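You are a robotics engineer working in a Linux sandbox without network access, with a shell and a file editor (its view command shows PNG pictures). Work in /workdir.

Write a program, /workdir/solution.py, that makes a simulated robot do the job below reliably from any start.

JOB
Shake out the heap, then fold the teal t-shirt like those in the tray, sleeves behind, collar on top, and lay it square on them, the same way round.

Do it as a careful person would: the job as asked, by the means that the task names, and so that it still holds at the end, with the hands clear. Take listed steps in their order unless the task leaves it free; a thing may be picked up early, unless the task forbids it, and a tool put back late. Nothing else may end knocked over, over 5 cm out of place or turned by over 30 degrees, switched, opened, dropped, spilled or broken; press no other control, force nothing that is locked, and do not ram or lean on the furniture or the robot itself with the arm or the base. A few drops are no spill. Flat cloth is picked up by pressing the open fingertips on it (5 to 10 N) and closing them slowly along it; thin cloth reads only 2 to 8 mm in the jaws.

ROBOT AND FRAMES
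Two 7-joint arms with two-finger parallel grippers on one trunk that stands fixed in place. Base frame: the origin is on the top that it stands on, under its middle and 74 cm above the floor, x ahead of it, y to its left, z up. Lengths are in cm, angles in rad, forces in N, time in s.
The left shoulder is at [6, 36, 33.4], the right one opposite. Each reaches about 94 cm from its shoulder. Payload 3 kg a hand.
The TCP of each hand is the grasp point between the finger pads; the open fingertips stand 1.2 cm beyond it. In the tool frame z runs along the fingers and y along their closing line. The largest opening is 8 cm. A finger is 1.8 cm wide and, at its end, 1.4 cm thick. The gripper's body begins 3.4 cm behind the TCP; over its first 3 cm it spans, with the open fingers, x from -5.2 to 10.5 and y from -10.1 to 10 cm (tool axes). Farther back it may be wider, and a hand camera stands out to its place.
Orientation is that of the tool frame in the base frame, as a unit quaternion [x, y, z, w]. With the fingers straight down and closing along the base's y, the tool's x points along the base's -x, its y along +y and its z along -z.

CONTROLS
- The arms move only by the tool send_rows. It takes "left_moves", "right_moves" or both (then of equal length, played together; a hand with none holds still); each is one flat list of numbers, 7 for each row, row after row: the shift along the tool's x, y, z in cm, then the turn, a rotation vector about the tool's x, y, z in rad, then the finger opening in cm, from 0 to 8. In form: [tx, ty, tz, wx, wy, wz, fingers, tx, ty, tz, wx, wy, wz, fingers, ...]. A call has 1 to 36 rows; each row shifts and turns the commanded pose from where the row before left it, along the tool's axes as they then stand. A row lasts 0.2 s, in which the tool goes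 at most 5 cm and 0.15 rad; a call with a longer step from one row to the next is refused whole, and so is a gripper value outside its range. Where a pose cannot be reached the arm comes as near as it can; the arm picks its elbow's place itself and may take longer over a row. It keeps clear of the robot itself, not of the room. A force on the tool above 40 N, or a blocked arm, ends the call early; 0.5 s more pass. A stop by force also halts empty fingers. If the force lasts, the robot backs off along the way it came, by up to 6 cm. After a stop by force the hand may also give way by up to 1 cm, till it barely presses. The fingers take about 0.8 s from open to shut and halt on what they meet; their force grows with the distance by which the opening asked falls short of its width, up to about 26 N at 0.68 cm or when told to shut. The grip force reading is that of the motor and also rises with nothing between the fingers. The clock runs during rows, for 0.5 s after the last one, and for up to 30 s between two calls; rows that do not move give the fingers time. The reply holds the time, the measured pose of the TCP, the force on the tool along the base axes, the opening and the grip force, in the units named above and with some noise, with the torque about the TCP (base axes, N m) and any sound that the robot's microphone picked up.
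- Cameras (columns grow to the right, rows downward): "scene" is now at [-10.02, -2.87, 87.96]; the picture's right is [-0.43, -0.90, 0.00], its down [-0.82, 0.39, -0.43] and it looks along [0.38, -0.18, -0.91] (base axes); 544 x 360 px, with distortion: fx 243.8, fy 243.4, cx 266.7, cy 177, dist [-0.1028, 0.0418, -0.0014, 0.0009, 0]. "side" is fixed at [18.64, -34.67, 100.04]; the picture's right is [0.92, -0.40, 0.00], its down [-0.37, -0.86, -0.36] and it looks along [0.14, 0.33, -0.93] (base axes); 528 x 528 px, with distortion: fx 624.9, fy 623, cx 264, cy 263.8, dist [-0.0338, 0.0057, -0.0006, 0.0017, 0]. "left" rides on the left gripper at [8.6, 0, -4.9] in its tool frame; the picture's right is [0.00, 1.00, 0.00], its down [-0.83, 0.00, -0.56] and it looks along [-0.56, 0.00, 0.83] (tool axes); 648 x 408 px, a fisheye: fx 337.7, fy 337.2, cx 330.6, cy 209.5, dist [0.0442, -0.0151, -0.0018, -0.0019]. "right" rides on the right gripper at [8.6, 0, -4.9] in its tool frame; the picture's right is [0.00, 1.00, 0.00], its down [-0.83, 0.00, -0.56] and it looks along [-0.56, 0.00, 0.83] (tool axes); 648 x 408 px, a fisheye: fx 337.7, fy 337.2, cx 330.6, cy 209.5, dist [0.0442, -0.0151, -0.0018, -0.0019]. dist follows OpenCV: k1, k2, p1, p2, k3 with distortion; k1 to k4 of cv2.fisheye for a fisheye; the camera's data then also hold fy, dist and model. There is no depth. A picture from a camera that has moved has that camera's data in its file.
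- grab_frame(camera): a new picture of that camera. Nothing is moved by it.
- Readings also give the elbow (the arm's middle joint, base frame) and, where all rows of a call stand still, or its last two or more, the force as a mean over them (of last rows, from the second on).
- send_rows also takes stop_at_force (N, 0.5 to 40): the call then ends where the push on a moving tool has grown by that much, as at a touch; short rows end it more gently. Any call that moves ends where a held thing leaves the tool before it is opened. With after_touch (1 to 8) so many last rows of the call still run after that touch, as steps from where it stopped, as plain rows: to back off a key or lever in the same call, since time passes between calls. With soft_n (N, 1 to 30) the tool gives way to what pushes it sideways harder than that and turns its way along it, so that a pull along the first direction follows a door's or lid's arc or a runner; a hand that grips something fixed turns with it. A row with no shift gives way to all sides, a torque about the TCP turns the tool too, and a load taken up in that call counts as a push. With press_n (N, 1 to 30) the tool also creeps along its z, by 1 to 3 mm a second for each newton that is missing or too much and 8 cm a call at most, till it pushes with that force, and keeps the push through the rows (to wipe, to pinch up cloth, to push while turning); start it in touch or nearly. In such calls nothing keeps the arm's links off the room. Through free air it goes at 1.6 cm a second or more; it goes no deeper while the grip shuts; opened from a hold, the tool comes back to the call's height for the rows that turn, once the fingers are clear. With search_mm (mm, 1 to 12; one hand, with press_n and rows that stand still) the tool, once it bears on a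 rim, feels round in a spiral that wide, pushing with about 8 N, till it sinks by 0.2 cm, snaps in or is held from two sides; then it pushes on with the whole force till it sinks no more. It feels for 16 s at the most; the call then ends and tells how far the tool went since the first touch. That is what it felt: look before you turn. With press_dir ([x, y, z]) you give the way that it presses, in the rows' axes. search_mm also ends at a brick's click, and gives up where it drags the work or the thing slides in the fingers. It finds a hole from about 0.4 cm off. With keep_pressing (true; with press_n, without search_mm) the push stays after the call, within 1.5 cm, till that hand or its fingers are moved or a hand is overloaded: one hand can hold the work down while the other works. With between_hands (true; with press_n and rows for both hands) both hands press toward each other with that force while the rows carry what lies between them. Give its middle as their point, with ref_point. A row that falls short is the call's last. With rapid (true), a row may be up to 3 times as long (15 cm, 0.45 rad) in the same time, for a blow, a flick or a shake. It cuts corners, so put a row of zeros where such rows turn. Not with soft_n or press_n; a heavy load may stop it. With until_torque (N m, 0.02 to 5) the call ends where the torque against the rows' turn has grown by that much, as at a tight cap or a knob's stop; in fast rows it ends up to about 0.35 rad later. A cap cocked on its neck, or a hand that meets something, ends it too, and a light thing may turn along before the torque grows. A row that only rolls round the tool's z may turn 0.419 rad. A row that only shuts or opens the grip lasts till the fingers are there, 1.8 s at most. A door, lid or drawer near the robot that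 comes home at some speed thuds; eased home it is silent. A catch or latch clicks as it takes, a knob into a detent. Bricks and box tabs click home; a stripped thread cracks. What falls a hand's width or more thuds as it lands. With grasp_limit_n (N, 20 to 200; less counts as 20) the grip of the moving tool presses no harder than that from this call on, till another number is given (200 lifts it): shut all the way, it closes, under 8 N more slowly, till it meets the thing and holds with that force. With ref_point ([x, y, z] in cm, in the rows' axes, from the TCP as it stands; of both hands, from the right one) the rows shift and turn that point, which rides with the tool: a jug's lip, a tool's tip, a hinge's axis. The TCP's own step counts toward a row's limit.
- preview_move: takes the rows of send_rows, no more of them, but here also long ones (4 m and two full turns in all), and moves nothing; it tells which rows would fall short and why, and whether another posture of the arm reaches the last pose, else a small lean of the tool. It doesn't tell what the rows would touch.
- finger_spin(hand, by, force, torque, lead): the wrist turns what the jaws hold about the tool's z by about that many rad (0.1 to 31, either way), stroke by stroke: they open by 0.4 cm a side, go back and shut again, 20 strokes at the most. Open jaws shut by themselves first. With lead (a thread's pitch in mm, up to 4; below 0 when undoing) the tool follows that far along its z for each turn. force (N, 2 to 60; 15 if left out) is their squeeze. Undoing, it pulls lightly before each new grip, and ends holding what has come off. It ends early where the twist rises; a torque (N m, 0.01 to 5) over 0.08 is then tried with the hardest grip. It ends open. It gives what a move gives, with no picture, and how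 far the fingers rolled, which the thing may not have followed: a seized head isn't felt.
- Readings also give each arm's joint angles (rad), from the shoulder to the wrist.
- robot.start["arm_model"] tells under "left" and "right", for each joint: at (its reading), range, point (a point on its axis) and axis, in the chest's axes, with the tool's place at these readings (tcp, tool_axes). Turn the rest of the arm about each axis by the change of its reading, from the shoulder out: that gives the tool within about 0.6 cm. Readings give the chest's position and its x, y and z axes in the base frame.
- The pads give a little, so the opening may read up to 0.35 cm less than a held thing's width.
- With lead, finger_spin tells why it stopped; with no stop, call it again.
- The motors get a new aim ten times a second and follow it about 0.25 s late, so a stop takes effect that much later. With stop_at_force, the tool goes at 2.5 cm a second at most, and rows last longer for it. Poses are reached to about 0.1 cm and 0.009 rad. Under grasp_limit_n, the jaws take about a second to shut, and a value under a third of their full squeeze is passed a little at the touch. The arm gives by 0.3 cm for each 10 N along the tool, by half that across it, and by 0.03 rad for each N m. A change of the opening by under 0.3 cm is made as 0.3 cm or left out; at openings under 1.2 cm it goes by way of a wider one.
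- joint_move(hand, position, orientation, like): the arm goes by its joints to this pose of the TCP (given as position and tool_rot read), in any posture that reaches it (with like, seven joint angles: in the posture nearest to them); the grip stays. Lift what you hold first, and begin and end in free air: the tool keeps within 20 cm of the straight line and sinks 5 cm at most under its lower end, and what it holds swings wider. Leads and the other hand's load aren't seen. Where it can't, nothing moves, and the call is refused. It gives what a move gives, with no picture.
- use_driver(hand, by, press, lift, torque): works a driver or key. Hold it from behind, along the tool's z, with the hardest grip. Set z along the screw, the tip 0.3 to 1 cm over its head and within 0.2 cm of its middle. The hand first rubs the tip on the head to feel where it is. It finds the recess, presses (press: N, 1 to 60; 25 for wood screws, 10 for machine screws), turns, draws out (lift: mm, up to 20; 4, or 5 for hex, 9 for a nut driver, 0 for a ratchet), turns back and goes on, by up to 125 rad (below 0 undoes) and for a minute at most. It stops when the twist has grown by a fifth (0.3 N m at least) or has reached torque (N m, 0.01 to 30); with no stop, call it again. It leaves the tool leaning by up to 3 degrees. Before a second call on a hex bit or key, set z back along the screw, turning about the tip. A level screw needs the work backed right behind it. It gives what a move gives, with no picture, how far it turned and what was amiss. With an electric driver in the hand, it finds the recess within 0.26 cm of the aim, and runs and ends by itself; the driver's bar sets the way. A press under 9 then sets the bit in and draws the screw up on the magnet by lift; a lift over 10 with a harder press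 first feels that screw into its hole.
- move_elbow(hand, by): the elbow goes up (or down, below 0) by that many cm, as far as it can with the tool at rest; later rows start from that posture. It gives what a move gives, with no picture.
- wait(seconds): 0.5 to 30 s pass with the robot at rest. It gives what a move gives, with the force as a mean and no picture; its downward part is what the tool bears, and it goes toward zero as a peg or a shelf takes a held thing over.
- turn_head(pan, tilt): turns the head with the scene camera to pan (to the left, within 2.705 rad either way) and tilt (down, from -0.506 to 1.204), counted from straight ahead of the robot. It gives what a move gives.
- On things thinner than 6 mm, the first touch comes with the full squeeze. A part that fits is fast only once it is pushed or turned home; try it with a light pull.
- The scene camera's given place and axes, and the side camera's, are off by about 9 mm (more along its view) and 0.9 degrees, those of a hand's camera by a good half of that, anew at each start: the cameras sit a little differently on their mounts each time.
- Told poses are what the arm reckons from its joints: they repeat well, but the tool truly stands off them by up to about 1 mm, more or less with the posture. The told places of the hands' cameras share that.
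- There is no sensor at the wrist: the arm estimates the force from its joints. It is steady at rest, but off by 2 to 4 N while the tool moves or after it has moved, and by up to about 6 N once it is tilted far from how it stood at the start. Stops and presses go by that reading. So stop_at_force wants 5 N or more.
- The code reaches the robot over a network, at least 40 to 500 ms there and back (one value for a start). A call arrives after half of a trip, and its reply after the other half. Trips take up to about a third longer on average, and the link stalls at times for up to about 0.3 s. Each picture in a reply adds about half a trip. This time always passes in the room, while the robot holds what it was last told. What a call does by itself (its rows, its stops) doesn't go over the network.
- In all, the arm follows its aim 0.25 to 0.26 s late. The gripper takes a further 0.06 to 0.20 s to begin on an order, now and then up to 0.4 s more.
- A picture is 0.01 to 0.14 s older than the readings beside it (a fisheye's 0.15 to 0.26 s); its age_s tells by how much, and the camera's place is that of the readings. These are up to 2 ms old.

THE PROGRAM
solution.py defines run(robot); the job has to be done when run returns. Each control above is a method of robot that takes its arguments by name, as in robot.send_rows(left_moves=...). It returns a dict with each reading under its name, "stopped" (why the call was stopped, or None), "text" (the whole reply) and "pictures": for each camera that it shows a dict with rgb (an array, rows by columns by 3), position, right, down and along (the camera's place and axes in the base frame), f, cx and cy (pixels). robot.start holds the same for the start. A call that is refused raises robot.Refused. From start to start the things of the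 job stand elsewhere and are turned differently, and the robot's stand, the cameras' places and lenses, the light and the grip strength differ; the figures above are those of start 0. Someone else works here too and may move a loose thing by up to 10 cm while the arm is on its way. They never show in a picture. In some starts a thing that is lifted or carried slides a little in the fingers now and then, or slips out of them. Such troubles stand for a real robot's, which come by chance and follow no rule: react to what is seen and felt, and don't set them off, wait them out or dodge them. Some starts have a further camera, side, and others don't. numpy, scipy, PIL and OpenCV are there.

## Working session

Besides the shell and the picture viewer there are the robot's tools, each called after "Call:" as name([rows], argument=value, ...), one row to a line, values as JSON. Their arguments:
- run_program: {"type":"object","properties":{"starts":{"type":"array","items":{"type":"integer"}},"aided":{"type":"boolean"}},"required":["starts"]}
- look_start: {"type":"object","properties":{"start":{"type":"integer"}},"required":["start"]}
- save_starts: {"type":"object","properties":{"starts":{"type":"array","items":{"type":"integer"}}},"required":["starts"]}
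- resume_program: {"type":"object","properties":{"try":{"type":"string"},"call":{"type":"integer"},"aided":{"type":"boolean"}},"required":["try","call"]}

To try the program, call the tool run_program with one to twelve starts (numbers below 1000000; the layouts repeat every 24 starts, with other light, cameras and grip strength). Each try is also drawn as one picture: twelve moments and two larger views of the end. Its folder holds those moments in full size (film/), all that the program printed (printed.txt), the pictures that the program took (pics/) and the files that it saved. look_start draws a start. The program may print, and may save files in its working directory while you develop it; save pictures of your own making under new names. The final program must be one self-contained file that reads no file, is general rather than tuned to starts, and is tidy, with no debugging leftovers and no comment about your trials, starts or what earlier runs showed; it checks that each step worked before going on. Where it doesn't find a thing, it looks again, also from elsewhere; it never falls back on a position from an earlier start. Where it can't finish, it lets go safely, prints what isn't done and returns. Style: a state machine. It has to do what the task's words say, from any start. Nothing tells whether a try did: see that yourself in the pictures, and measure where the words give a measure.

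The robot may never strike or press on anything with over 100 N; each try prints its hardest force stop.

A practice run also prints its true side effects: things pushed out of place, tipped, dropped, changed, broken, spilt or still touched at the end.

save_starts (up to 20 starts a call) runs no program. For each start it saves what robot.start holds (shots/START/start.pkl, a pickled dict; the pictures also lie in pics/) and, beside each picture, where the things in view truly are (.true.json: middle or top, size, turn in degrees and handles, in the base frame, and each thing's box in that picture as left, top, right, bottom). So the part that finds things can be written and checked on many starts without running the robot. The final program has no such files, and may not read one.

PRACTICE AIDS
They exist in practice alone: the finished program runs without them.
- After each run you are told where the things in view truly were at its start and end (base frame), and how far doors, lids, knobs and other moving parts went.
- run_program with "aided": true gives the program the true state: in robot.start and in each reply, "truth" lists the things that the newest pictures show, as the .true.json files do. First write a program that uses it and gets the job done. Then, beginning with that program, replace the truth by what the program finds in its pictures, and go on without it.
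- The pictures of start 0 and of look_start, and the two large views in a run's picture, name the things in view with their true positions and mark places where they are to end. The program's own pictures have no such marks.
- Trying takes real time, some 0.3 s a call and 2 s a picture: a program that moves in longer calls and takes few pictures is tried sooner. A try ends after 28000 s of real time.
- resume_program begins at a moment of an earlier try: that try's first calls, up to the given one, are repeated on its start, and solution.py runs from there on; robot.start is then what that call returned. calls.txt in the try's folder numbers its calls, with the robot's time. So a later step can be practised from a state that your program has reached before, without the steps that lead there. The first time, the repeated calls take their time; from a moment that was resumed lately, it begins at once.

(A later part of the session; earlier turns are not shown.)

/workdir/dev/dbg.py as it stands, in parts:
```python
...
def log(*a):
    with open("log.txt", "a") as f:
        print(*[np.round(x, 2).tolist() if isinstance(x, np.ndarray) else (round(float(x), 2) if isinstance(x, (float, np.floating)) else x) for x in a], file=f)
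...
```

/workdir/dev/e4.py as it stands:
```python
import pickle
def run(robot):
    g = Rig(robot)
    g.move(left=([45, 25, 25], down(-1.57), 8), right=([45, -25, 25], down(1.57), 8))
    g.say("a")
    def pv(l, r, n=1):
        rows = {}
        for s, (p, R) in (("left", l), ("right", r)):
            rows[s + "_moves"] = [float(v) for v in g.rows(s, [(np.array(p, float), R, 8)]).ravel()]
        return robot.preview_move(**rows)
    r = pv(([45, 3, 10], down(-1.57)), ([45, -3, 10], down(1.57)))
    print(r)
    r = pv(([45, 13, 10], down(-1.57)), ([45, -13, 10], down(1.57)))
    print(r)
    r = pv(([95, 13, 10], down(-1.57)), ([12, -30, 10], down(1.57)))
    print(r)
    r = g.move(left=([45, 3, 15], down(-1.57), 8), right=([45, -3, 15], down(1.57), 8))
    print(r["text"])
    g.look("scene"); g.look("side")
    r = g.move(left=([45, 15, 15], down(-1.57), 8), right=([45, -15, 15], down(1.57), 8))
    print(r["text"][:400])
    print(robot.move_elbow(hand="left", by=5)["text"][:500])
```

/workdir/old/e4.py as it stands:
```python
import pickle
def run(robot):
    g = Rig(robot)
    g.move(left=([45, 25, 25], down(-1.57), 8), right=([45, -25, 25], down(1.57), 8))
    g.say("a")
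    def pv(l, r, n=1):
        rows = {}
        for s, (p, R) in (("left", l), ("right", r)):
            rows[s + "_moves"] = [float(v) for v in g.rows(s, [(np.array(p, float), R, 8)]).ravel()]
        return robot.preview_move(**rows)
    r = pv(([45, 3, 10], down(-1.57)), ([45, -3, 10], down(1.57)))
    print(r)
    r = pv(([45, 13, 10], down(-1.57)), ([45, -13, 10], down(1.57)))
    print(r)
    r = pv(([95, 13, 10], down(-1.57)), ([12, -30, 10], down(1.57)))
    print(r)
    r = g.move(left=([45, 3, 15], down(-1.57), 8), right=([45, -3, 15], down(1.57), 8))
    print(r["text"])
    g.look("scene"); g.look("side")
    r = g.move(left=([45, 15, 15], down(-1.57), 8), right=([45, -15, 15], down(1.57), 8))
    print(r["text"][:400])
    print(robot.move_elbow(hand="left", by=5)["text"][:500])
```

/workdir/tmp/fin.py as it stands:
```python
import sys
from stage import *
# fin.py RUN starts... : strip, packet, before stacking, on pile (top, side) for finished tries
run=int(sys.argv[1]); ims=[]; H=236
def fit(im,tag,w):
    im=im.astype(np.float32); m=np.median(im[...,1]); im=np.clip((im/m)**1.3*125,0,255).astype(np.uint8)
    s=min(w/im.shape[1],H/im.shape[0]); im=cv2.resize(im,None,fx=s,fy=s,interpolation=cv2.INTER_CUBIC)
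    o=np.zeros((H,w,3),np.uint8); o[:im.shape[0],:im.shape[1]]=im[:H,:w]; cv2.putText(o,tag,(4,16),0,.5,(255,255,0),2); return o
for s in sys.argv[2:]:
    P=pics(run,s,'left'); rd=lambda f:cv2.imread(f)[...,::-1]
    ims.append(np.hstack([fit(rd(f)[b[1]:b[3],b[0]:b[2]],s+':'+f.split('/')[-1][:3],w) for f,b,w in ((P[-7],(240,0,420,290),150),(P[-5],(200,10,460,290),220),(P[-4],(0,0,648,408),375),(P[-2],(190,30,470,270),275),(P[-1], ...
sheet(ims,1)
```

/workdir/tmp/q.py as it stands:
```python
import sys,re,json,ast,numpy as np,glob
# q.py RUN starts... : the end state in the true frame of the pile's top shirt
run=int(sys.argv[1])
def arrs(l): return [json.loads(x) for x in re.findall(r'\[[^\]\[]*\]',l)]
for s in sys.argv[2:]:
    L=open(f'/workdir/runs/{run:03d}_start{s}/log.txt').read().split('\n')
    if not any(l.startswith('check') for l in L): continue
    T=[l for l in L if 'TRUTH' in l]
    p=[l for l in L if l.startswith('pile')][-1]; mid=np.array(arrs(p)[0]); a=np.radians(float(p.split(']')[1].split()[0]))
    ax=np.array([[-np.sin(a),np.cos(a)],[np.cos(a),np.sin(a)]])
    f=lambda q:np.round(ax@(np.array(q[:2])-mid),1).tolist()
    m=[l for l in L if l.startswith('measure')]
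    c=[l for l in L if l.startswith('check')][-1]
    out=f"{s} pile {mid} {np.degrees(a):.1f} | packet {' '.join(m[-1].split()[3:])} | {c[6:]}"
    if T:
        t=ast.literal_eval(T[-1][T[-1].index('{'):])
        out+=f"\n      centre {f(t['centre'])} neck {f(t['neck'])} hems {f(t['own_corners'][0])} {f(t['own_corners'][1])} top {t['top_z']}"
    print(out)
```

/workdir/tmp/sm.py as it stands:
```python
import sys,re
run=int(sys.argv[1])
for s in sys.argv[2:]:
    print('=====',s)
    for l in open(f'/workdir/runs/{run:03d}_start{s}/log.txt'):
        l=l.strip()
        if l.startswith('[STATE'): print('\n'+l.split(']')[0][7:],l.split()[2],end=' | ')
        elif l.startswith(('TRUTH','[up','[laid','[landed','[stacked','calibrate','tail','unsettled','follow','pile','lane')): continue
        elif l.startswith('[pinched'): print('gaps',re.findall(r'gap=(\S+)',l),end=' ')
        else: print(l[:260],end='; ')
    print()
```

```bash
cd /workdir && python3 tmp/sm.py 46 116 61 65; ls runs | grep ^046; cd tmp && python3 fin.py 46 92 82 72 59 69
```

```text
===== 116

survey t=0.0 | edge 58.0; 
shake_out t=45.6 | gaps ['0.47', '8.0'] 
hang t=56.1 | 
take_end t=66.9 | SHORT stopped in row 10 (right hand): the force on the tool passed its limit at 40 N (the readings are from after the stop); the commanded pose is now the measured one []; gaps ['0.44', '0.36'] 
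open_out t=80.8 | 
inspect t=94.3 | inspect area 994.08 cut False hem [41.5, -19.57] 100.45 0.99 motif 0.0 edge 58.0; 
take_corners t=102.0 | corners 1.55 [26.97, -29.47] [26.22, 21.98] [55.25, -17.28]; gaps ['0.44', '0.46'] 
lay_out t=116.0 | 
inspect t=132.0 | inspect area 914.72 cut False hem [32.9, -1.82] -4.41 0.41 motif 0.0 edge 58.0; tips [[25.36, 20.17], [24.6, 24.25]]; 
draw_flat t=140.1 | gaps ['0.44', '0.46'] 
inspect t=161.8 | inspect area 1432.0 cut False hem [20.14, -2.22] -0.07 0.52 motif 0.0 edge 58.0; tips [[25.25, 31.98], [23.87, 34.09]]; 
fold_left t=170.4 | side 1 [23.75, 30.98]; gaps ['0.34', '0.34'] 
fold_right t=191.3 | half [-0.61, 0.52] 1.49 0.14 9.0; side -1 [22.77, 32.39]; gaps ['0.3', '0.29'] 
fold_hem t=219.7 | measure [19.39, -2.84] 0.01 width 16.96 length 41.88 out 0.47; preview left hand would fall short: row 3 (row 3: the arm would meet the other arm; short by 1.2 cm and 0.0 rad; another posture of the arm reaches the last pose); SETBACK no place to pinch is within reach; 
recover t=235.5 | 
fold_hem t=235.5 | measure [19.42, -2.87] 0.01 width 16.95 length 41.92 out 0.46; preview left hand would fall short: row 3 (row 3: the arm would meet the other arm; short by 1.3 cm and 0.0 rad; another posture of the arm reaches the last pose); SETBACK no place to pinch is within reach; 
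recover t=251.1 | 
fold_hem t=251.1 | measure [19.42, -2.87] 0.01 width 16.95 length 41.98 out 0.49; preview left hand would fall short: row 3 (row 3: the arm would meet the other arm; short by 3.8 cm and 0.0 rad; another posture of the arm reaches the last pose); SETBACK no place to pinch is within reach; 
recover t=266.8 | 
fold_hem t=266.8 | measure [19.41, -2.82] 0.01 width 16.98 length 41.98 out 0.44; preview left hand would fall short: row 3 (row 3: the arm would meet the other arm; short by 2.6 cm and 0.0 rad; another posture of the arm reaches the last pose); SETBACK no place to pinch is within reach; 
recover t=282.3 | 
inspect t=282.3 | inspect area 686.32 cut False hem [34.83, 6.06] -90.15 1.19 motif 0.0 edge 58.0; 
shake_out t=291.1 | gaps ['0.47', '2.96'] 
hang t=301.7 | 
take_end t=313.4 | 
shake_out t=323.6 | gaps ['0.47', '2.96'] 
hang t=332.8 | 
take_end t=343.8 | 
shake_out t=353.9 | gaps ['0.7', '2.96'] 
hang t=362.5 | 
take_end t=373.4 | 
shake_out t=384.3 | SHORT stopped in row 9 (left hand): the force on the tool passed its limit at 40 N (the readings are from after the stop); the commanded pose is now the measured one []; SHORT stopped in row 7 (left hand): the force on the tool passed its limit at 40 N (the readings are from after the stop); the commanded pose is now the measured one []; gaps ['0.49', '2.96'] 
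hang t=396.3 | 
take_end t=407.2 | 
shake_out t=418.1 | gaps ['0.61', '2.96'] 
hang t=428.6 | 
take_end t=439.5 | 
withdraw t=450.4 | 
===== 61

survey t=0.0 | edge 63.2; 
shake_out t=38.7 | gaps ['0.52', '8.0'] 
hang t=49.4 | 
take_end t=60.8 | gaps ['0.5', '0.42'] 
open_out t=73.8 | 
inspect t=87.4 | inspect area 1044.64 cut False hem [45.48, -19.53] 102.32 0.98 motif 0.0 edge 63.2; 
take_corners t=95.3 | corners 1.73 [29.28, -29.29] [28.31, 21.23] [59.82, -16.32]; gaps ['0.44', '0.36'] 
lay_out t=110.8 | 
inspect t=126.1 | inspect area 929.44 cut False hem [36.88, -2.06] -4.0 0.31 motif 0.0 edge 63.2; tips [[24.54, 20.31], [25.51, 23.89]]; 
draw_flat t=133.5 | gaps ['0.32', '0.36'] 
inspect t=155.0 | inspect area 1474.2 cut False hem [22.36, -3.02] -1.22 0.43 motif 0.0 edge 63.2; tips [[25.46, 31.28], [24.58, 32.97]]; neck 0.9 40.81 0.39; 
fold_left t=163.3 | side 1 [23.26, 30.84]; gaps ['0.32', '0.28'] 
fold_right t=184.3 | half [-0.68, 0.92] -1.13 0.41 9.17; side -1 [22.87, 32.01]; gaps ['0.28', '0.32'] 
fold_hem t=213.1 | measure [21.34, -3.28] -0.0 width 17.07 length 43.43 out 0.39; preview left hand would fall short: row 3 (row 3: the arm would meet the other arm; short by 1.3 cm and 0.0 rad; another posture of the arm reaches the last pose); SETBACK no place to pinch is within reach; 
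recover t=228.1 | 
fold_hem t=228.1 | measure [21.38, -3.25] -0.0 width 17.08 length 43.36 out 0.41; preview left hand would fall short: row 3 (row 3: the arm would meet the other arm; short by 1.3 cm and 0.0 rad; another posture of the arm reaches the last pose); SETBACK no place to pinch is within reach; 
recover t=244.1 | 
fold_hem t=244.1 | measure [21.24, -3.24] -0.0 width 17.06 length 43.53 out 0.42; preview left hand would fall short: row 3 (row 3: the arm would meet the other arm; short by 2.6 cm and 0.0 rad; another posture of the arm reaches the last pose); SETBACK no place to pinch is within reach; 
recover t=260.4 | 
fold_hem t=260.4 | measure [21.33, -3.25] -0.0 width 17.08 length 43.44 out 0.4; preview left hand would fall short: row 3 (row 3: the arm would meet the other arm; short by 1.2 cm and 0.0 rad; another posture of the arm reaches the last pose); SETBACK no place to pinch is within reach; 
recover t=276.3 | 
inspect t=276.3 | inspect area 732.24 cut False hem [36.83, 5.41] -90.48 1.23 motif 0.0 edge 63.2; 
shake_out t=285.1 | gaps ['0.44', '3.02'] 
hang t=296.0 | 
take_end t=307.5 | gaps ['0.44', '0.44'] 
open_out t=320.1 | 
inspect t=333.4 | inspect area 872.64 cut False hem [47.16, 8.08] -126.33 0.83 motif 0.0 edge 63.2; 
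take_corners t=341.7 | corners 10.2 [29.01, 19.73] [28.18, -25.52] [57.76, 0.46]; 
shake_out t=341.7 | gaps ['0.64', '3.54'] 
hang t=353.0 | 
take_end t=364.5 | gaps ['0.62', '0.42'] 
open_out t=377.3 | 
inspect t=390.8 | inspect area 854.64 cut False hem [46.56, 7.34] -124.98 0.82 motif 0.0 edge 63.2; 
take_corners t=398.7 | corners 9.79 [29.1, 19.59] [27.88, -26.02] [57.55, 0.27]; 
shake_out t=398.7 | gaps ['0.5', '3.52'] 
hang t=410.0 | 
take_end t=421.6 | 
shake_out t=431.5 | gaps ['0.44', '3.52'] 
hang t=440.9 | 
withdraw t=451.8 | 
===== 65

survey t=0.0 | edge 67.8; 
shake_out t=44.5 | gaps ['0.44', '7.99'] 
hang t=55.6 | 
take_end t=67.3 | gaps ['0.41', '0.37'] 
open_out t=81.8 | 
inspect t=97.3 | inspect area 1021.92 cut False hem [45.61, -24.43] 103.03 0.96 motif 0.0 edge 67.8; 
take_corners t=105.4 | corners 0.83 [30.24, -33.89] [29.49, 17.03] [59.39, -21.36]; gaps ['0.41', '0.41'] 
lay_out t=122.0 | 
inspect t=138.1 | inspect area 1014.68 cut False hem [38.21, -7.1] -2.68 0.33 motif 0.0 edge 67.8; tips [[25.16, 20.46], [24.68, 22.87]]; 
draw_flat t=147.0 | gaps ['0.37', '0.37'] 
inspect t=170.9 | inspect area 1427.48 cut False hem [23.19, -7.55] -0.41 0.4 motif 0.0 edge 67.8; tips [[24.61, 30.95], [23.94, 32.33]]; neck 0.74 40.66 0.54; 
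fold_left t=179.1 | side 1 [22.54, 30.39]; gaps ['0.33', '0.26'] 
fold_right t=202.1 | half [-0.68, 0.57] -0.75 0.39 9.02; side -1 [22.75, 31.36]; gaps ['0.26', '0.26'] 
fold_hem t=231.8 | measure [22.16, -7.4] -0.0 width 16.65 length 43.35 out 0.48; SETBACK the sides are not folded neatly; 
recover t=240.3 | 
inspect t=240.3 | inspect area 713.92 cut False hem [48.92, 0.95] -90.58 1.33 motif 0.0 edge 67.8; 
shake_out t=243.6 | gaps ['0.41', '3.0'] 
hang t=255.8 | 
take_end t=267.6 | 
shake_out t=279.1 | gaps ['0.33', '3.0'] 
hang t=289.6 | 
take_end t=301.4 | 
shake_out t=313.0 | gaps ['0.33', '3.0'] 
hang t=323.2 | 
take_end t=334.7 | 
shake_out t=347.2 | gaps ['0.33', '3.0'] 
hang t=357.5 | 
take_end t=369.0 | gaps ['0.33', '0.26'] 
open_out t=384.2 | 
inspect t=398.8 | inspect area 917.28 cut False hem [30.79, 1.53] -1.55 1.38 motif 0.0 edge 67.8; 
take_corners t=406.8 | corners 6.08 [30.04, -29.56] [30.61, 16.77] [58.98, -14.57]; 
shake_out t=406.8 | SHORT stopped in row 13 (left hand): the force on the tool passed its limit at 40 N (the readings are from after the stop); the commanded pose is now the measured one []; SHORT stopped in row 3 (left hand): the force on the tool passed its limit at 40 N (the readings are from after the stop); the commanded pose is now the measured one []; gaps ['0.41', '3.48'] 
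hang t=420.2 | 
take_end t=432.6 | gaps ['0.41', '0.52'] 
open_out t=447.3 | 
withdraw t=462.9 | 
046_start116
046_start50
046_start55
046_start59
046_start61
046_start65
046_start69
046_start71
046_start72
046_start75
046_start82
046_start92
```

View /workdir/tmp/o.png

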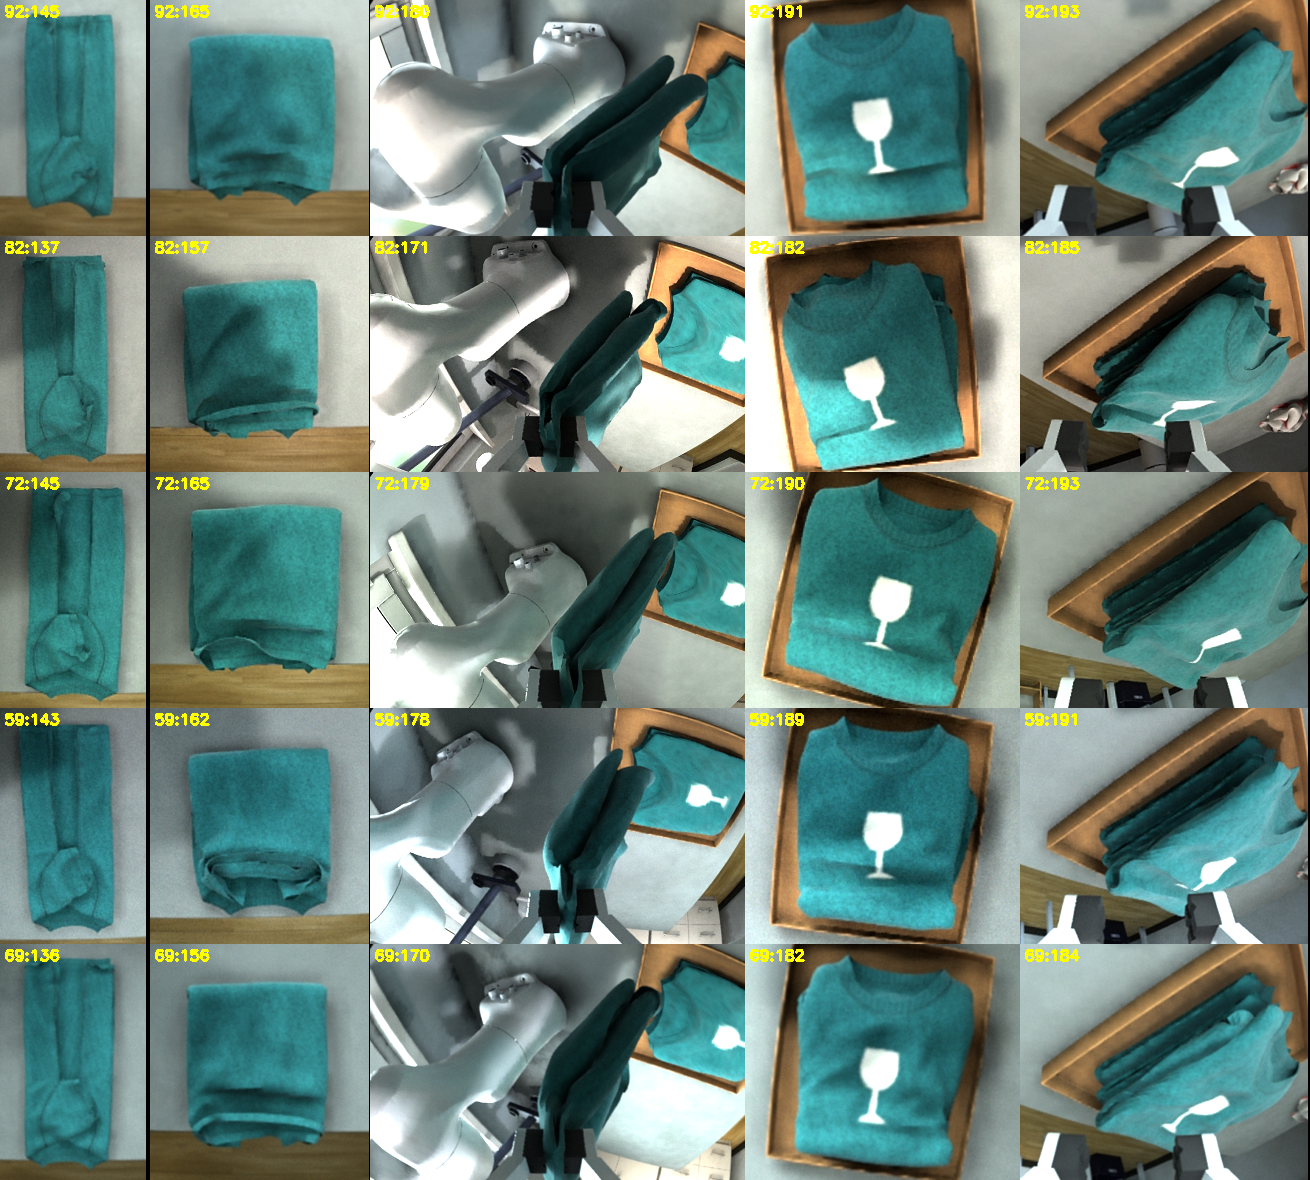

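```bash
cd /workdir && cat ex/e4.py; python3 tmp/sm.py 44 58 | cut -c1-700 | sed -n 8,30p; cat runs/047*/log.txt | cut -c1-220 | head -60; sed -n 108,125p runs/044_start58/calls.txt | cut -c1-200
```

```text
def run(robot):
    import re
    job = Job(robot); A = job.arms
    for lane in (-2.0, -4.0, -7.0, -10.0):
        job.travel(bar_poses(36, lane, 18, 0, 11))
        log("lane", lane, A.read["left_joint angles"], A.read["right_joint angles"])
        for x in (21.5, 23.5):
            for lr in (-0.25, -0.1, 0.0, 0.1, 0.2):
                out = []
                for ll in (-0.15, -0.25, -0.35, -0.45):
                    P = lambda s, h, dx=0, z=2.4: np.array([x + dx, lane + SIGN[s] * h, z, -SIGN[s] * np.pi / 2, 0, ll if s == "left" else lr])
                    hs = np.arange(8.5, 3.9, -0.25)
                    paths = {s: [P(s, 9.5, 6, 10), P(s, 9, 2, 5)] + [P(s, h) for h in hs] for s in SIDES}
                    rows = A.rows(A.track(paths, 200.0, 3.0))
                    t = robot.preview_move(**{s + "_moves": np.ravel(r).tolist() for s, r in rows.items()})["text"]
                    m = re.findall(r"(left|right) hand would fall short: rows? ([\d, ]+).*?\(row (\d+): ([^;]*);", t)
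                    out.append(" ".join(f"{a[0]}{'O' if 'other' in why else 'x'}{8.5 - 0.25 * (int(r) - 3):.2f}" for a, _, r, why in m) or "ok")
                log("  x", x, "lr", lr, " | ".join(f"{o:16}" for o in out))
inspect t=90.1 | inspect area 1003.24 cut False hem [52.3, 6.08] -151.88 1.49 motif 0.0 edge 63.2; 
take_corners t=98.2 | corners 1.09 [28.41, -28.15] [27.71, 21.43] [58.85, -14.68]; gaps ['0.48', '0.32'] 
lay_out t=113.7 | 
inspect t=129.3 | inspect area 1000.24 cut False hem [35.7, -1.24] -4.64 0.46 motif 0.0 edge 63.2; tips [[24.14, 20.81], [25.51, 24.33]]; 
draw_flat t=136.8 | gaps ['0.4', '0.32'] 
inspect t=159.2 | inspect area 1511.56 cut False hem [19.97, -2.43] -0.12 0.6 motif 0.0 edge 63.2; tips [[25.36, 32.45], [24.49, 33.6]]; neck 0.78 42.06 0.56; 
fold_left t=167.3 | side 1 [23.25, 31.92]; gaps ['0.28', '0.4'] 
fold_right t=188.6 | half [-0.04, 1.03] -3.08 0.54 10.73; side -1 [22.15, 33.18]; gaps ['0.28', '0.32'] 
fold_hem t=216.3 | measure [19.4, -2.84] 0.01 width 18.28 length 44.5 out 0.49; gaps ['0.36', '0.6'] SHORT stopped in row 1 (left hand): the arm was blocked (arm near the other arm); the commanded pose is now the measured one []; SETBACK stopped in row 1 (left hand): the arm was blocked (arm near the other arm); the commanded pose is now the measured one; 
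recover t=241.4 | SHORT stopped in row 1 (left hand): the arm was blocked (arm near the other arm); the commanded pose is now the measured one []; SETBACK stopped in row 1 (left hand): the arm was blocked (arm near the other arm); the commanded pose is now the measured one; 
recover t=245.1 | SHORT stopped in row 1 (left hand): the arm was blocked (arm near the other arm); the commanded pose is now the measured one []; SETBACK stopped in row 1 (left hand): the arm was blocked (arm near the other arm); the commanded pose is now the measured one; 
recover t=245.9 | SHORT stopped in row 1 (left hand): the arm was blocked (arm near the other arm); the commanded pose is now the measured one []; SETBACK stopped in row 1 (left hand): the arm was blocked (arm near the other arm); the commanded pose is now the measured one; 
recover t=246.7 | SHORT stopped in row 1 (left hand): the arm was blocked (arm near the other arm); the commanded pose is now the measured one []; SETBACK stopped in row 1 (left hand): the arm was blocked (arm near the other arm); the commanded pose is now the measured one; 
recover t=247.5 | SHORT stopped in row 1 (left hand): the arm was blocked (arm near the other arm); the commanded pose is now the measured one []; SETBACK stopped in row 1 (left hand): the arm was blocked (arm near the other arm); the commanded pose is now the measured one; 
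recover t=248.3 | SHORT stopped in row 1 (left hand): the arm was blocked (arm near the other arm); the commanded pose is now the measured one []; SETBACK stopped in row 1 (left hand): the arm was blocked (arm near the other arm); the commanded pose is now the measured one; 
recover t=249.1 | SHORT stopped in row 1 (left hand): the arm was blocked (arm near the other arm); the commanded pose is now the measured one []; SETBACK stopped in row 1 (left hand): the arm was blocked (arm near the other arm); the commanded pose is now the measured one; 
recover t=249.9 | SHORT stopped in row 1 (left hand): the arm was blocked (arm near the other arm); the commanded pose is now the measured one []; SETBACK stopped in row 1 (left hand): the arm was blocked (arm near the other arm); the commanded pose is now the measured one; 
recover t=251.0 | SHORT stopped in row 1 (left hand): the arm was blocked (arm near the other arm); the commanded pose is now the measured one []; SETBACK stopped in row 1 (left hand): the arm was blocked (arm near the other arm); the commanded pose is now the measured one; 
withdraw t=251.8 | SHORT stopped in row 1 (left hand): the arm was blocked (arm near the other arm); the commanded pose is now the measured one []; SETBACK stopped in row 1 (left hand): the arm was blocked (arm near the other arm); the commanded pose is now the measured one; 
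lane -2.0 [0.656, -0.157, 0.079, 2.704, 0.026, 0.597, -0.859] [0.644, -0.229, 0.012, 2.784, -0.002, 0.586, -0.911]
  x 21.5 lr -0.25 ok               | ok               | ok               | ok              
  x 21.5 lr -0.1 ok               | ok               | ok               | ok              
  x 21.5 lr 0.0 ok               | ok               | ok               | ok              
  x 21.5 lr 0.1 ok               | ok               | ok               | lO8.50          
  x 21.5 lr 0.2 ok               | ok               | ok               | ok              
  x 23.5 lr -0.25 ok               | ok               | ok               | ok              
  x 23.5 lr -0.1 ok               | ok               | ok               | ok              
  x 23.5 lr 0.0 ok               | ok               | ok               | ok              
  x 23.5 lr 0.1 ok               | ok               | ok               | ok              
  x 23.5 lr 0.2 ok               | ok               | ok               | ok              
lane -4.0 [0.67, -0.117, 0.101, 2.656, 0.023, 0.606, -0.82] [0.625, -0.267, -0.014, 2.822, -0.01, 0.586, -0.955]
  x 21.5 lr -0.25 ok               | ok               | ok               | ok              
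  x 21.5 lr -0.1 ok               | ok               | ok               | ok              
  x 21.5 lr 0.0 ok               | ok               | ok               | ok              
  x 21.5 lr 0.1 ok               | ok               | lO4.75           | ok              
  x 21.5 lr 0.2 ok               | ok               | ok               | ok              
  x 23.5 lr -0.25 ok               | ok               | ok               | ok              
  x 23.5 lr -0.1 ok               | ok               | ok               | ok              
  x 23.5 lr 0.0 ok               | ok               | ok               | ok              
  x 23.5 lr 0.1 ok               | ok               | ok               | ok              
  x 23.5 lr 0.2 ok               | ok               | ok               | ok              
lane -7.0 [0.688, -0.061, 0.131, 2.59, 0.016, 0.616, -0.766] [0.543, -0.318, 0.0, 2.871, -0.003, 0.586, -1.03]
  x 21.5 lr -0.25 ok               | ok               | ok               | ok              
  x 21.5 lr -0.1 ok               | rx8.75           | ok               | ok              
  x 21.5 lr 0.0 ok               | ok               | ok               | ok              
  x 21.5 lr 0.1 ok               | ok               | ok               | ok              
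  x 21.5 lr 0.2 ok               | ok               | ok               | ok              
  x 23.5 lr -0.25 ok               | ok               | ok               | ok              
  x 23.5 lr -0.1 ok               | ok               | ok               | ok              
  x 23.5 lr 0.0 ok               | rO8.75           | ok               | ok              
  x 23.5 lr 0.1 ok               | ok               | ok               | ok              
  x 23.5 lr 0.2 ok               | ok               | ok               | ok              
lane -10.0 [0.705, -0.002, 0.157, 2.519, 0.003, 0.628, -0.712] [0.469, -0.367, -0.007, 2.915, -0.007, 0.592, -1.105]
  x 21.5 lr -0.25 ok               | ok               | ok               | ok              
  x 21.5 lr -0.1 ok               | rO8.75           | ok               | ok              
  x 21.5 lr 0.0 ok               | ok               | ok               | ok              
  x 21.5 lr 0.1 ok               | ok               | ok               | ok              
  x 21.5 lr 0.2 rx8.75           | rx8.75           | rx8.75           | rx8.75          
  x 23.5 lr -0.25 ok               | ok               | ok               | ok              
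  x 23.5 lr -0.1 ok               | rO8.50           | ok               | ok              
  x 23.5 lr 0.0 ok               | ok               | ok               | ok              
  x 23.5 lr 0.1 ok               | ok               | ok               | ok              
  x 23.5 lr 0.2 ok               | ok               | ok               | ok              
108 223.8 s wait
109 223.9 s grab_frame
110 227.6 s joint_move
111 231.1 s joint_move
112 231.3 s preview_move
113 234.7 s send_rows
114 239.4 s send_rows
115 240.3 s send_rows
116 241.4 s send_rows
117 242.9 s send_rows
118 244.4 s send_rows
119 245.1 s send_rows
120 245.9 s send_rows
121 246.7 s send_rows
122 247.5 s send_rows
123 248.3 s send_rows
124 249.1 s send_rows
125 249.9 s send_rows
```

```bash
cd /workdir && grep -n "pinched" runs/044_start58/log.txt | tail -1; grep -n "STATE recover" runs/044_start58/log.txt | head -2; for r in 044 046; do for d in runs/${r}_*; do awk '/STATE fold_hem/{f=1} f&&/measure/&&!m{m=$0} f&&/pinched/{print FILENAME, $0; exit}' $d/log.txt | sed -e 's/runs.//; s/.log.txt//; s/real=[0-9]*//; s/F=\[[^]]*\]//g' ; done; done; ls runs/044_start58 runs/044_start58/film
```

```text
62:[pinched] t=239.4 real=1282 L [21.65, 4.38, 1.83, -1.56, 0.0, -0.19] gap=0.36 F=[-1.2, -1.0, 7.0] E=[20.0, 22.0, 59.0] R [21.63, -9.91, 1.79, 1.58, -0.0, 0.1] gap=0.6 F=[-0.2, 0.5, 4.8] E=[11.0, -18.0, 60.0]
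65:[STATE recover] t=241.4 real=1303 L [21.64, 4.2, 2.97, -1.56, 0.0, -0.2] gap=0.36 F=[-0.2, -0.1, 1.8] E=[19.0, 22.0, 60.0] R [21.71, -9.81, 2.77, 1.58, -0.0, 0.1] gap=0.6 F=[-0.9, 0.5, -1.7] E=[11.0, -20.0, 61.0]
68:[STATE recover] t=245.1 real=1328 L [21.65, 4.21, 2.97, -1.56, 0.0, -0.2] gap=3.96 F=[0.0, -0.1, 1.8] E=[19.0, 22.0, 60.0] R [21.7, -9.81, 2.76, 1.58, -0.0, 0.1] gap=4.0 F=[-1.0, 0.5, -1.8] E=[11.0, -20.0, 61.0]
044_start49 [pinched] t=231.2  L [22.93, 3.58, 1.94, -1.56, 0.02, -0.23] gap=0.52  E=[33.0, 39.0, 51.0] R [21.47, -10.12, 1.69, 1.56, 0.01, 0.1] gap=0.58  E=[11.0, -18.0, 60.0]
044_start51 [pinched] t=235.6  L [21.47, -1.98, 1.91, -1.55, 0.02, -0.35] gap=0.68  E=[26.0, 21.0, 55.0] R [21.8, -15.82, 1.78, 1.6, 0.01, -0.24] gap=0.68  E=[17.0, -26.0, 62.0]
044_start52 [pinched] t=227.3  L [23.89, 4.18, 1.77, -1.57, 0.01, -0.15] gap=0.7  E=[19.0, 21.0, 60.0] R [23.82, -9.11, 1.74, 1.58, 0.0, 0.15] gap=0.5  E=[24.0, -25.0, 58.0]
044_start53 [pinched] t=240.6  L [22.66, 3.2, 1.73, -1.53, 0.01, -0.24] gap=0.61  E=[21.0, 22.0, 58.0] R [21.78, -10.47, 1.74, 1.6, -0.0, 0.1] gap=0.5  E=[12.0, -19.0, 60.0]
044_start56 [pinched] t=223.7  L [21.38, 2.14, 1.88, -1.57, 0.0, -0.36] gap=0.37  E=[-1.0, 15.0, 58.0] R [21.51, -12.07, 1.7, 1.57, 0.0, -0.05] gap=0.71  E=[15.0, -22.0, 62.0]
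044_start57 [pinched] t=223.2  L [21.47, 0.87, 1.89, -1.6, -0.01, -0.35] gap=0.66  E=[30.0, 25.0, 52.0] R [21.33, -12.06, 1.68, 1.55, 0.0, -0.05] gap=0.82  E=[15.0, -22.0, 62.0]
044_start58 [pinched] t=239.4  L [21.65, 4.38, 1.83, -1.56, 0.0, -0.19] gap=0.36  E=[20.0, 22.0, 59.0] R [21.63, -9.91, 1.79, 1.58, -0.0, 0.1] gap=0.6  E=[11.0, -18.0, 60.0]
044_start62 [pinched] t=241.1  L [24.56, -3.14, 1.89, -1.57, 0.0, -0.34] gap=0.43  E=[27.0, 22.0, 54.0] R [24.62, -17.39, 1.83, 1.57, 0.0, -0.2] gap=0.43  E=[19.0, -27.0, 62.0]
044_start63 [pinched] t=262.1  L [24.02, -1.38, 1.86, -1.6, -0.01, -0.35] gap=0.28  E=[26.0, 23.0, 55.0] R [23.57, -14.76, 1.76, 1.55, 0.0, -0.1] gap=0.64  E=[17.0, -25.0, 62.0]
044_start64 [pinched] t=256.1  L [23.48, -2.9, 1.89, -1.55, 0.01, -0.35] gap=0.38  E=[25.0, 21.0, 55.0] R [23.74, -17.39, 1.78, 1.59, 0.0, -0.24] gap=0.64  E=[18.0, -27.0, 62.0]
044_start66 [pinched] t=255.5  L [23.77, 1.53, 1.76, -1.54, 0.01, -0.25] gap=0.43  E=[22.0, 21.0, 58.0] R [24.25, -12.78, 1.72, 1.6, -0.01, 0.05] gap=0.49  E=[19.0, -23.0, 60.0]
044_start68 [pinched] t=260.2  L [23.06, 3.08, 1.83, -1.57, 0.01, -0.21] gap=0.42  E=[20.0, 21.0, 59.0] R [23.2, -10.13, 1.92, 1.58, -0.0, 0.15] gap=0.35  E=[24.0, -26.0, 58.0]
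046_start116 [pinched] t=300.9  L [21.13, -10.02, 1.62, -2.4, 0.0, -0.0] gap=0.47  E=[13.0, 15.0, 58.0] R [40.99, -76.03, 28.0, 0.2, -0.0, 0.0] gap=2.96  E=[12.0, -42.0, 65.0]
046_start50 [pinched] t=217.4  L [23.96, -4.06, 1.99, -1.55, 0.01, -0.35] gap=0.39  E=[26.0, 21.0, 54.0] R [24.26, -17.29, 1.75, 1.59, 0.01, -0.2] gap=0.7  E=[18.0, -27.0, 62.0]
046_start55 [pinched] t=254.9  L [24.33, -2.95, 1.91, -1.55, 0.01, -0.35] gap=0.24  E=[25.0, 21.0, 56.0] R [24.64, -16.86, 1.81, 1.59, 0.01, -0.2] gap=0.73  E=[18.0, -27.0, 62.0]
046_start59 [pinched] t=221.0  L [24.01, -5.33, 1.9, -1.54, 0.01, -0.35] gap=0.37  E=[24.0, 20.0, 55.0] R [24.41, -19.29, 1.9, 1.6, 0.01, -0.3] gap=0.29  E=[18.0, -28.0, 62.0]
046_start61 [pinched] t=295.2  L [22.77, 2.95, 1.7, -0.55, 0.0, -0.01] gap=0.44  E=[14.0, 20.0, 60.0] R [40.99, -76.0, 28.01, 0.2, -0.0, -0.0] gap=3.02  E=[12.0, -42.0, 65.0]
046_start65 [pinched] t=254.7  L [23.89, -14.46, 1.64, -2.38, 0.0, 0.0] gap=0.41  E=[15.0, 14.0, 56.0] R [41.08, -75.94, 27.98, 0.2, -0.0, -0.0] gap=3.0  E=[12.0, -42.0, 65.0]
046_start69 [pinched] t=225.6  L [22.89, 0.81, 1.9, -1.58, -0.0, -0.35] gap=0.38  E=[-2.0, 14.0, 56.0] R [22.68, -12.72, 1.68, 1.56, -0.0, -0.05] gap=0.67  E=[15.0, -23.0, 62.0]
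046_start71 [pinched] t=220.4  L [22.98, 0.29, 1.83, -1.56, 0.01, -0.35] gap=0.36  E=[-4.0, 14.0, 56.0] R [23.25, -14.01, 1.73, 1.58, 0.0, -0.1] gap=0.46  E=[17.0, -24.0, 62.0]
046_start72 [pinched] t=257.7  L [22.7, -0.24, 1.84, -1.61, -0.01, -0.35] gap=0.48  E=[28.0, 24.0, 54.0] R [22.24, -15.08, 1.72, 1.53, -0.0, -0.19] gap=0.48  E=[17.0, -25.0, 62.0]
046_start75 [pinched] t=226.4  L [22.7, -2.12, 1.82, -1.58, 0.01, -0.35] gap=0.62  E=[26.0, 22.0, 55.0] R [22.48, -16.2, 1.78, 1.56, 0.0, -0.19] gap=0.47  E=[17.0, -26.0, 62.0]
046_start82 [pinched] t=236.7  L [22.88, 3.01, 1.82, -1.56, 0.0, -0.2] gap=0.32  E=[33.0, 38.0, 52.0] R [22.86, -10.19, 1.74, 1.58, -0.0, 0.14] gap=0.66  E=[6.0, -17.0, 60.0]
046_start92 [pinched] t=254.0  L [22.18, 2.14, 1.87, -1.56, 0.0, -0.3] gap=0.45  E=[1.0, 15.0, 58.0] R [22.41, -11.74, 1.71, 1.59, 0.0, 0.0] gap=0.36  E=[15.0, -22.0, 62.0]
runs/044_start58:
calls.txt
film
film.png
log.txt
pics
printed.txt
solution.py

runs/044_start58/film:
00_0s.png
01_19s.png
02_36s.png
03_51s.png
04_76s.png
05_93s.png
06_112s.png
07_136s.png
08_166s.png
09_186s.png
10_223s.png
11_253s.png
```

```bash
cd /workdir && python3 tmp/q.py 44 49 51 52 53 56 57 62 63 64 66; python3 tmp/q.py 46 50 55 59 69 71 72 75 82 92; for r in 044 046; do for d in runs/${r}_*; do awk '/STATE stack/{f=1} f&&/pinched/{print FILENAME, $0; exit}' $d/log.txt | sed -e 's/runs.//; s/.log.txt//; s/real=[0-9]*//; s/F=\[[^]]*\]//g' ; done; done
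```

```text
49 pile [44.41 38.98] 14.5 | packet -0.02 width 17.99 length 21.41 out 0.35 | [-9.87, -10.59] [9.1, 11.56] 371.0 20.2 print -0.43 -0.41 3.56 overhang 1.13
      centre [-0.2, 1.8] neck [-0.3, -9.3] hems [-5.1, -7.9] [3.8, -8.0] top 8.2
51 pile [42.63 38.48] -12.3 | packet 0.02 width 18.52 length 22.01 out 0.29 | [-10.03, -11.57] [9.61, 11.9] 410.0 22.32 print -0.21 -1.65 3.73 overhang 1.18
      centre [-0.3, 1.6] neck [-0.2, -10.5] hems [-5.0, -6.7] [6.8, -4.9] top 8.4
52 pile [50.42 41.4 ] 1.7 | packet 0.05 width 18.56 length 21.85 out 0.23 | [-8.61, -10.45] [11.16, 12.43] 408.84 22.2 print 1.5 0.54 3.25 overhang 2.27
      centre [0.8, 2.1] neck [2.7, -8.6] hems [-3.9, -7.7] [6.2, -8.3] top 8.1
53 pile [41.18 39.57] 4.0 | packet -0.01 width 18.2 length 21.56 out 0.29 | [-9.6, -11.29] [9.42, 11.51] 382.24 20.08 print -0.18 -1.07 4.07 overhang 0.74
      centre [-0.2, 1.3] neck [0.0, -10.1] hems [-4.1, -7.3] [4.9, -8.1] top 8.4
56 pile [43.27 39.66] 1.2 | packet 0.11 width 19.26 length 22.49 out 0.23 | [-9.95, -12.31] [10.57, 11.6] 431.6 22.08 print -0.14 -2.02 3.56 overhang 1.7
      centre [0.1, 1.1] neck [-0.8, -11.5] hems [-5.5, -6.9] [5.4, -6.4] top 8.2
57 pile [41.5 39. ] 10.3 | packet 0.06 width 17.91 length 21.48 out 0.24 | [-8.44, -11.54] [10.48, 11.54] 386.68 23.08 print 1.22 -1.07 3.45 overhang 1.7
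      centre [0.9, 1.1] neck [1.9, -10.2] hems [-4.6, -9.2] [4.7, -6.2] top 8.2
62 pile [51.32 33.81] 6.7 | packet 0.04 width 18.9 length 22.0 out 0.3 | [-9.84, -11.33] [11.1, 11.99] 410.44 20.04 print 0.13 -1.21 3.16 overhang 2.19
      centre [0.3, 1.4] neck [-0.4, -10.1] hems [-4.7, -6.6] [6.9, -5.1] top 8.4
63 pile [50.65 36.11] 9.6 | packet 0.07 width 18.34 length 21.73 out 0.25 | [-9.2, -10.84] [10.04, 11.16] 379.08 19.08 print 0.79 -1.16 3.27 overhang 1.31
      centre [0.4, 1.4] neck [0.9, -9.8] hems [-5.6, -8.3] [4.3, -6.2] top 8.0
64 pile [50.12 34.95] -1.4 | packet 0.08 width 20.18 length 22.31 out 0.5 | [-10.28, -10.89] [10.56, 12.29] 424.92 21.6 print -0.38 -0.02 3.61 overhang 1.7
      centre [0.0, 2.1] neck [-1.9, -9.1] hems [-5.5, -6.8] [5.4, -6.5] top 8.2
66 pile [49.16 39.36] 9.0 | packet 0.08 width 19.28 length 21.88 out 0.17 | [-10.02, -10.99] [9.81, 11.79] 406.44 20.8 print 0.85 -1.01 3.16 overhang 1.1
      centre [0.2, 1.4] neck [1.4, -9.8] hems [-6.2, -6.5] [3.9, -5.4] top 8.2
50 pile [47.13 35.43] -4.6 | packet -0.01 width 18.84 length 22.11 out 0.27 | [-10.7, -12.82] [9.2, 11.27] 407.92 20.56 print -0.94 -1.54 3.63 overhang 1.91
      centre [-0.5, 0.8] neck [-2.1, -11.0] hems [-4.5, -7.9] [4.1, -6.3] top 8.4
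55 pile [47.38 33.87] 19.1 | packet 0.09 width 18.97 length 22.18 out 0.53 | [-9.87, -11.12] [11.2, 11.67] 407.24 21.12 print -0.2 -0.73 3.42 overhang 2.36
      centre [0.3, 1.5] neck [-1.0, -10.2] hems [-5.3, -9.1] [5.0, -5.8] top 8.2
59 pile [48.29 33.59] -6.3 | packet 0.02 width 18.56 length 22.74 out 0.21 | [-9.89, -12.23] [10.31, 11.02] 409.68 19.96 print 0.12 -1.84 3.19 overhang 1.4
      centre [-0.0, 0.7] neck [-0.2, -11.2] hems [-5.3, -8.5] [4.8, -7.1] top 8.1
69 pile [42.08 39.34] -6.4 | packet 0.01 width 18.47 length 21.82 out 0.09 | [-9.82, -10.98] [9.61, 11.51] 382.8 22.32 print -0.05 -1.05 2.97 overhang 0.96
      centre [-0.1, 1.2] neck [0.4, -10.2] hems [-5.5, -8.7] [5.2, -7.1] top 7.9
71 pile [43.05 40.18] 14.9 | packet 0.03 width 19.18 length 22.68 out 0.55 | [-10.26, -10.82] [10.89, 11.82] 414.88 20.16 print 0.38 -0.47 3.68 overhang 1.94
      centre [0.1, 1.8] neck [-0.2, -9.5] hems [-7.0, -8.5] [5.6, -6.1] top 8.5
72 pile [41.16 39.68] -12.6 | packet -0.04 width 19.74 length 22.09 out 0.26 | [-10.64, -12.01] [10.64, 11.51] 435.88 21.88 print 0.37 -1.68 3.58 overhang 1.6
      centre [-0.1, 0.7] neck [1.2, -10.6] hems [-6.4, -8.8] [5.3, -7.3] top 8.2
75 pile [42.66 38.39] -11.8 | packet -0.05 width 18.94 length 22.43 out 0.22 | [-10.58, -13.06] [9.1, 10.7] 413.36 21.56 print 0.19 -2.51 3.44 overhang 2.1
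      centre [-0.4, 0.2] neck [-0.4, -11.8] hems [-6.0, -8.3] [3.3, -8.0] top 8.0
82 pile [43.75 40.34] 7.6 | packet 0.0 width 18.02 length 21.19 out 0.26 | [-10.19, -11.01] [9.21, 11.95] 390.64 21.64 print -1.22 -0.22 3.37 overhang 1.39
      centre [-0.4, 1.9] neck [-3.7, -9.2] hems [-3.4, -7.6] [3.1, -5.7] top 8.4
92 pile [38.81 40.57] 5.5 | packet -0.02 width 19.18 length 22.36 out 0.22 | [-10.43, -12.02] [9.62, 11.43] 417.24 22.64 print -1.01 -1.68 3.47 overhang 1.52
      centre [-0.5, 1.0] neck [-1.4, -10.8] hems [-4.8, -8.1] [4.2, -6.8] top 8.2
044_start49 [pinched] t=265.0  L [43.98, 2.93, 2.15, -1.59, -0.0, -0.15] gap=0.84  E=[25.0, 23.0, 57.0] R [43.88, -10.87, 2.14, 1.55, 0.01, 0.15] gap=0.75  E=[26.0, -29.0, 58.0]
044_start51 [pinched] t=268.7  L [43.25, -1.01, 2.19, -1.55, 0.01, -0.15] gap=0.75  E=[24.0, 22.0, 56.0] R [43.76, -15.14, 2.04, 1.59, 0.0, 0.15] gap=0.8  E=[23.0, -25.0, 59.0]
044_start52 [pinched] t=256.7  L [45.81, 4.31, 2.21, -1.55, 0.01, -0.15] gap=0.84  E=[25.0, 24.0, 57.0] R [46.14, -9.9, 2.22, 1.6, -0.0, 0.15] gap=0.77  E=[26.0, -27.0, 58.0]
044_start53 [pinched] t=274.6  L [44.0, 3.36, 2.04, -1.57, 0.01, -0.15] gap=0.86  E=[24.0, 23.0, 57.0] R [43.95, -10.51, 2.12, 1.57, 0.0, 0.15] gap=0.83  E=[25.0, -27.0, 58.0]
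044_start56 [pinched] t=255.6  L [43.74, 2.01, 2.13, -1.52, 0.01, -0.1] gap=0.85  E=[24.0, 22.0, 57.0] R [44.43, -12.99, 2.16, 1.62, -0.01, 0.15] gap=0.88  E=[25.0, -28.0, 59.0]
044_start57 [pinched] t=255.3  L [43.79, -0.39, 2.3, -1.55, 0.01, -0.15] gap=0.9  E=[24.0, 22.0, 56.0] R [43.98, -13.98, 2.16, 1.59, -0.0, 0.15] gap=0.78  E=[26.0, -31.0, 59.0]
044_start62 [pinched] t=273.9  L [46.18, -3.16, 2.24, -1.55, 0.01, -0.15] gap=0.76  E=[25.0, 21.0, 55.0] R [46.53, -17.72, 2.24, 1.59, -0.01, 0.15] gap=0.83  E=[27.0, -33.0, 59.0]
044_start63 [pinched] t=297.2  L [45.84, -2.71, 2.22, -1.55, 0.0, -0.15] gap=0.76  E=[25.0, 21.0, 55.0] R [46.37, -16.75, 2.12, 1.59, 0.0, 0.15] gap=0.64  E=[27.0, -33.0, 58.0]
044_start64 [pinched] t=289.9  L [45.63, -2.1, 2.07, -1.53, 0.01, -0.1] gap=0.81  E=[24.0, 21.0, 56.0] R [46.26, -18.04, 2.21, 1.62, -0.01, 0.15] gap=0.84  E=[26.0, -33.0, 59.0]
044_start66 [pinched] t=289.8  L [45.39, 2.28, 2.17, -1.51, 0.01, -0.1] gap=0.91  E=[25.0, 23.0, 57.0] R [46.12, -12.77, 2.2, 1.63, -0.01, 0.15] gap=0.85  E=[26.0, -28.0, 58.0]
044_start68 [pinched] t=294.7  L [47.57, -11.25, 2.07, -2.3, 0.0, 0.0] gap=0.47  E=[24.0, 16.0, 51.0] R [41.11, -75.87, 27.93, 0.2, 0.0, 0.0] gap=3.55  E=[12.0, -42.0, 65.0]
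046_start50 [pinched] t=252.9  L [46.04, -2.46, 2.2, -1.57, 0.0, -0.15] gap=0.78  E=[25.0, 21.0, 55.0] R [46.32, -16.96, 2.25, 1.58, -0.0, 0.15] gap=0.78  E=[27.0, -34.0, 58.0]
046_start55 [pinched] t=290.8  L [46.11, -2.79, 2.38, -1.52, 0.01, -0.15] gap=0.8  E=[25.0, 21.0, 55.0] R [46.93, -17.3, 2.05, 1.62, -0.01, 0.15] gap=0.7  E=[26.0, -30.0, 59.0]
046_start59 [pinched] t=255.4  L [46.34, -3.71, 2.22, -1.55, -0.0, -0.15] gap=0.8  E=[25.0, 21.0, 55.0] R [46.64, -17.92, 2.2, 1.59, -0.0, 0.15] gap=0.75  E=[27.0, -33.0, 59.0]
046_start69 [pinched] t=258.7  L [44.96, 0.98, 2.41, -1.58, -0.0, -0.14] gap=0.84  E=[24.0, 22.0, 57.0] R [45.02, -13.4, 2.19, 1.57, 0.01, 0.15] gap=0.84  E=[25.0, -29.0, 59.0]
046_start71 [pinched] t=253.4  L [45.22, 0.98, 2.17, -1.55, 0.01, -0.1] gap=0.89  E=[24.0, 22.0, 56.0] R [45.56, -13.99, 2.29, 1.59, 0.0, 0.15] gap=0.82  E=[26.0, -29.0, 59.0]
046_start72 [pinched] t=299.1  L [44.12, -0.36, 2.11, -1.61, -0.0, -0.1] gap=0.9  E=[25.0, 22.0, 56.0] R [43.64, -15.68, 2.07, 1.54, 0.02, 0.15] gap=0.78  E=[24.0, -28.0, 59.0]
046_start75 [pinched] t=259.0  L [44.48, -0.93, 2.14, -1.6, -0.0, -0.15] gap=0.74  E=[25.0, 22.0, 56.0] R [43.99, -15.42, 2.31, 1.54, 0.01, 0.16] gap=0.87  E=[24.0, -28.0, 59.0]
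046_start82 [pinched] t=273.8  L [44.72, 3.34, 2.45, -1.56, 0.0, -0.15] gap=0.85  E=[24.0, 23.0, 57.0] R [44.98, -10.34, 2.32, 1.58, 0.0, 0.15] gap=0.92  E=[25.0, -27.0, 58.0]
046_start92 [pinched] t=293.7  L [39.17, 3.41, 2.17, -1.58, 0.0, -0.1] gap=0.81  E=[23.0, 23.0, 58.0] R [39.07, -11.37, 2.07, 1.57, 0.01, 0.16] gap=0.84  E=[21.0, -23.0, 59.0]
```

```bash
cd /workdir && cat > tmp/nk.py <<'E'
import sys,re,json,ast,numpy as np,glob
def arrs(l): return [json.loads(x) for x in re.findall(r'\[[^\]\[]*\]',l)]
def fr(o,a):
    ax=np.array([[-np.sin(a),np.cos(a)],[np.cos(a),np.sin(a)]]); return lambda q:ax@(np.array(q[:2])-o)
R=[]
for run in sys.argv[1:]:
  for d in sorted(glob.glob(f'/workdir/runs/{int(run):03d}_*')):
    L=open(d+'/log.txt').read().split('\n')
    if not any(l.startswith('check') for l in L): continue
    t=None; out=[]; M=[]
    for l in L:
        if 'TRUTH' in l: t=ast.literal_eval(l[l.index('{'):])
        if l.startswith('measure'):
            o=np.array(arrs(l)[0]); a=float(l.split(']')[1].split()[0]); M.append((o,a,t))
        if l.startswith('half'): reach=float(l.split()[-1])
        if l.startswith('[pinched'): pin=l
    p=[l for l in L if l.startswith('pile')][-1]; mid=np.array(arrs(p)[0]); pa=np.radians(float(p.split(']')[1].split()[0]))
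    (o1,a1,t1),(o2,a2,t2)=M[-2:]
    A=arrs(pin); Lp,Rp=np.array(A[0]),np.array(A[3]); pang=np.arctan2(*(Lp-Rp)[1::-1])-np.pi/2
    f1,f2,f3=fr(o1,a1),fr((Lp[:2]+Rp[:2])/2,pang),fr(mid,pa)
    r=[f1(t1['neck'])[0],f2(t2['neck'])[0],f3(t['neck'])[0],a1*57.3,a2*57.3,pang*57.3,pa*57.3,reach,*map(float,re.findall(r'gap=(\S+)',pin)), f2(t2['own_corners'][0])[1]-f2(t2['own_corners'][1])[1]]
    R.append(r); print(d[-11:],np.round(r,2).tolist())
R=np.array(R); print(np.round(np.corrcoef(R.T)[2],2)); print(R.mean(0).round(2),R.std(0).round(2))
E
python3 tmp/nk.py 42 44 46
```

```text
Traceback (most recent call last):
  File "/workdir/tmp/nk.py", line 19, in <module>
    A=arrs(pin); Lp,Rp=np.array(A[0]),np.array(A[3]); pang=np.arctan2(*(Lp-Rp)[1::-1])-np.pi/2
  File "/workdir/tmp/nk.py", line 2, in arrs
    def arrs(l): return [json.loads(x) for x in re.findall(r'\[[^\]\[]*\]',l)]
                         ~~~~~~~~~~^^^
json.decoder.JSONDecodeError: Expecting value: line 1 column 2 (char 1)
```

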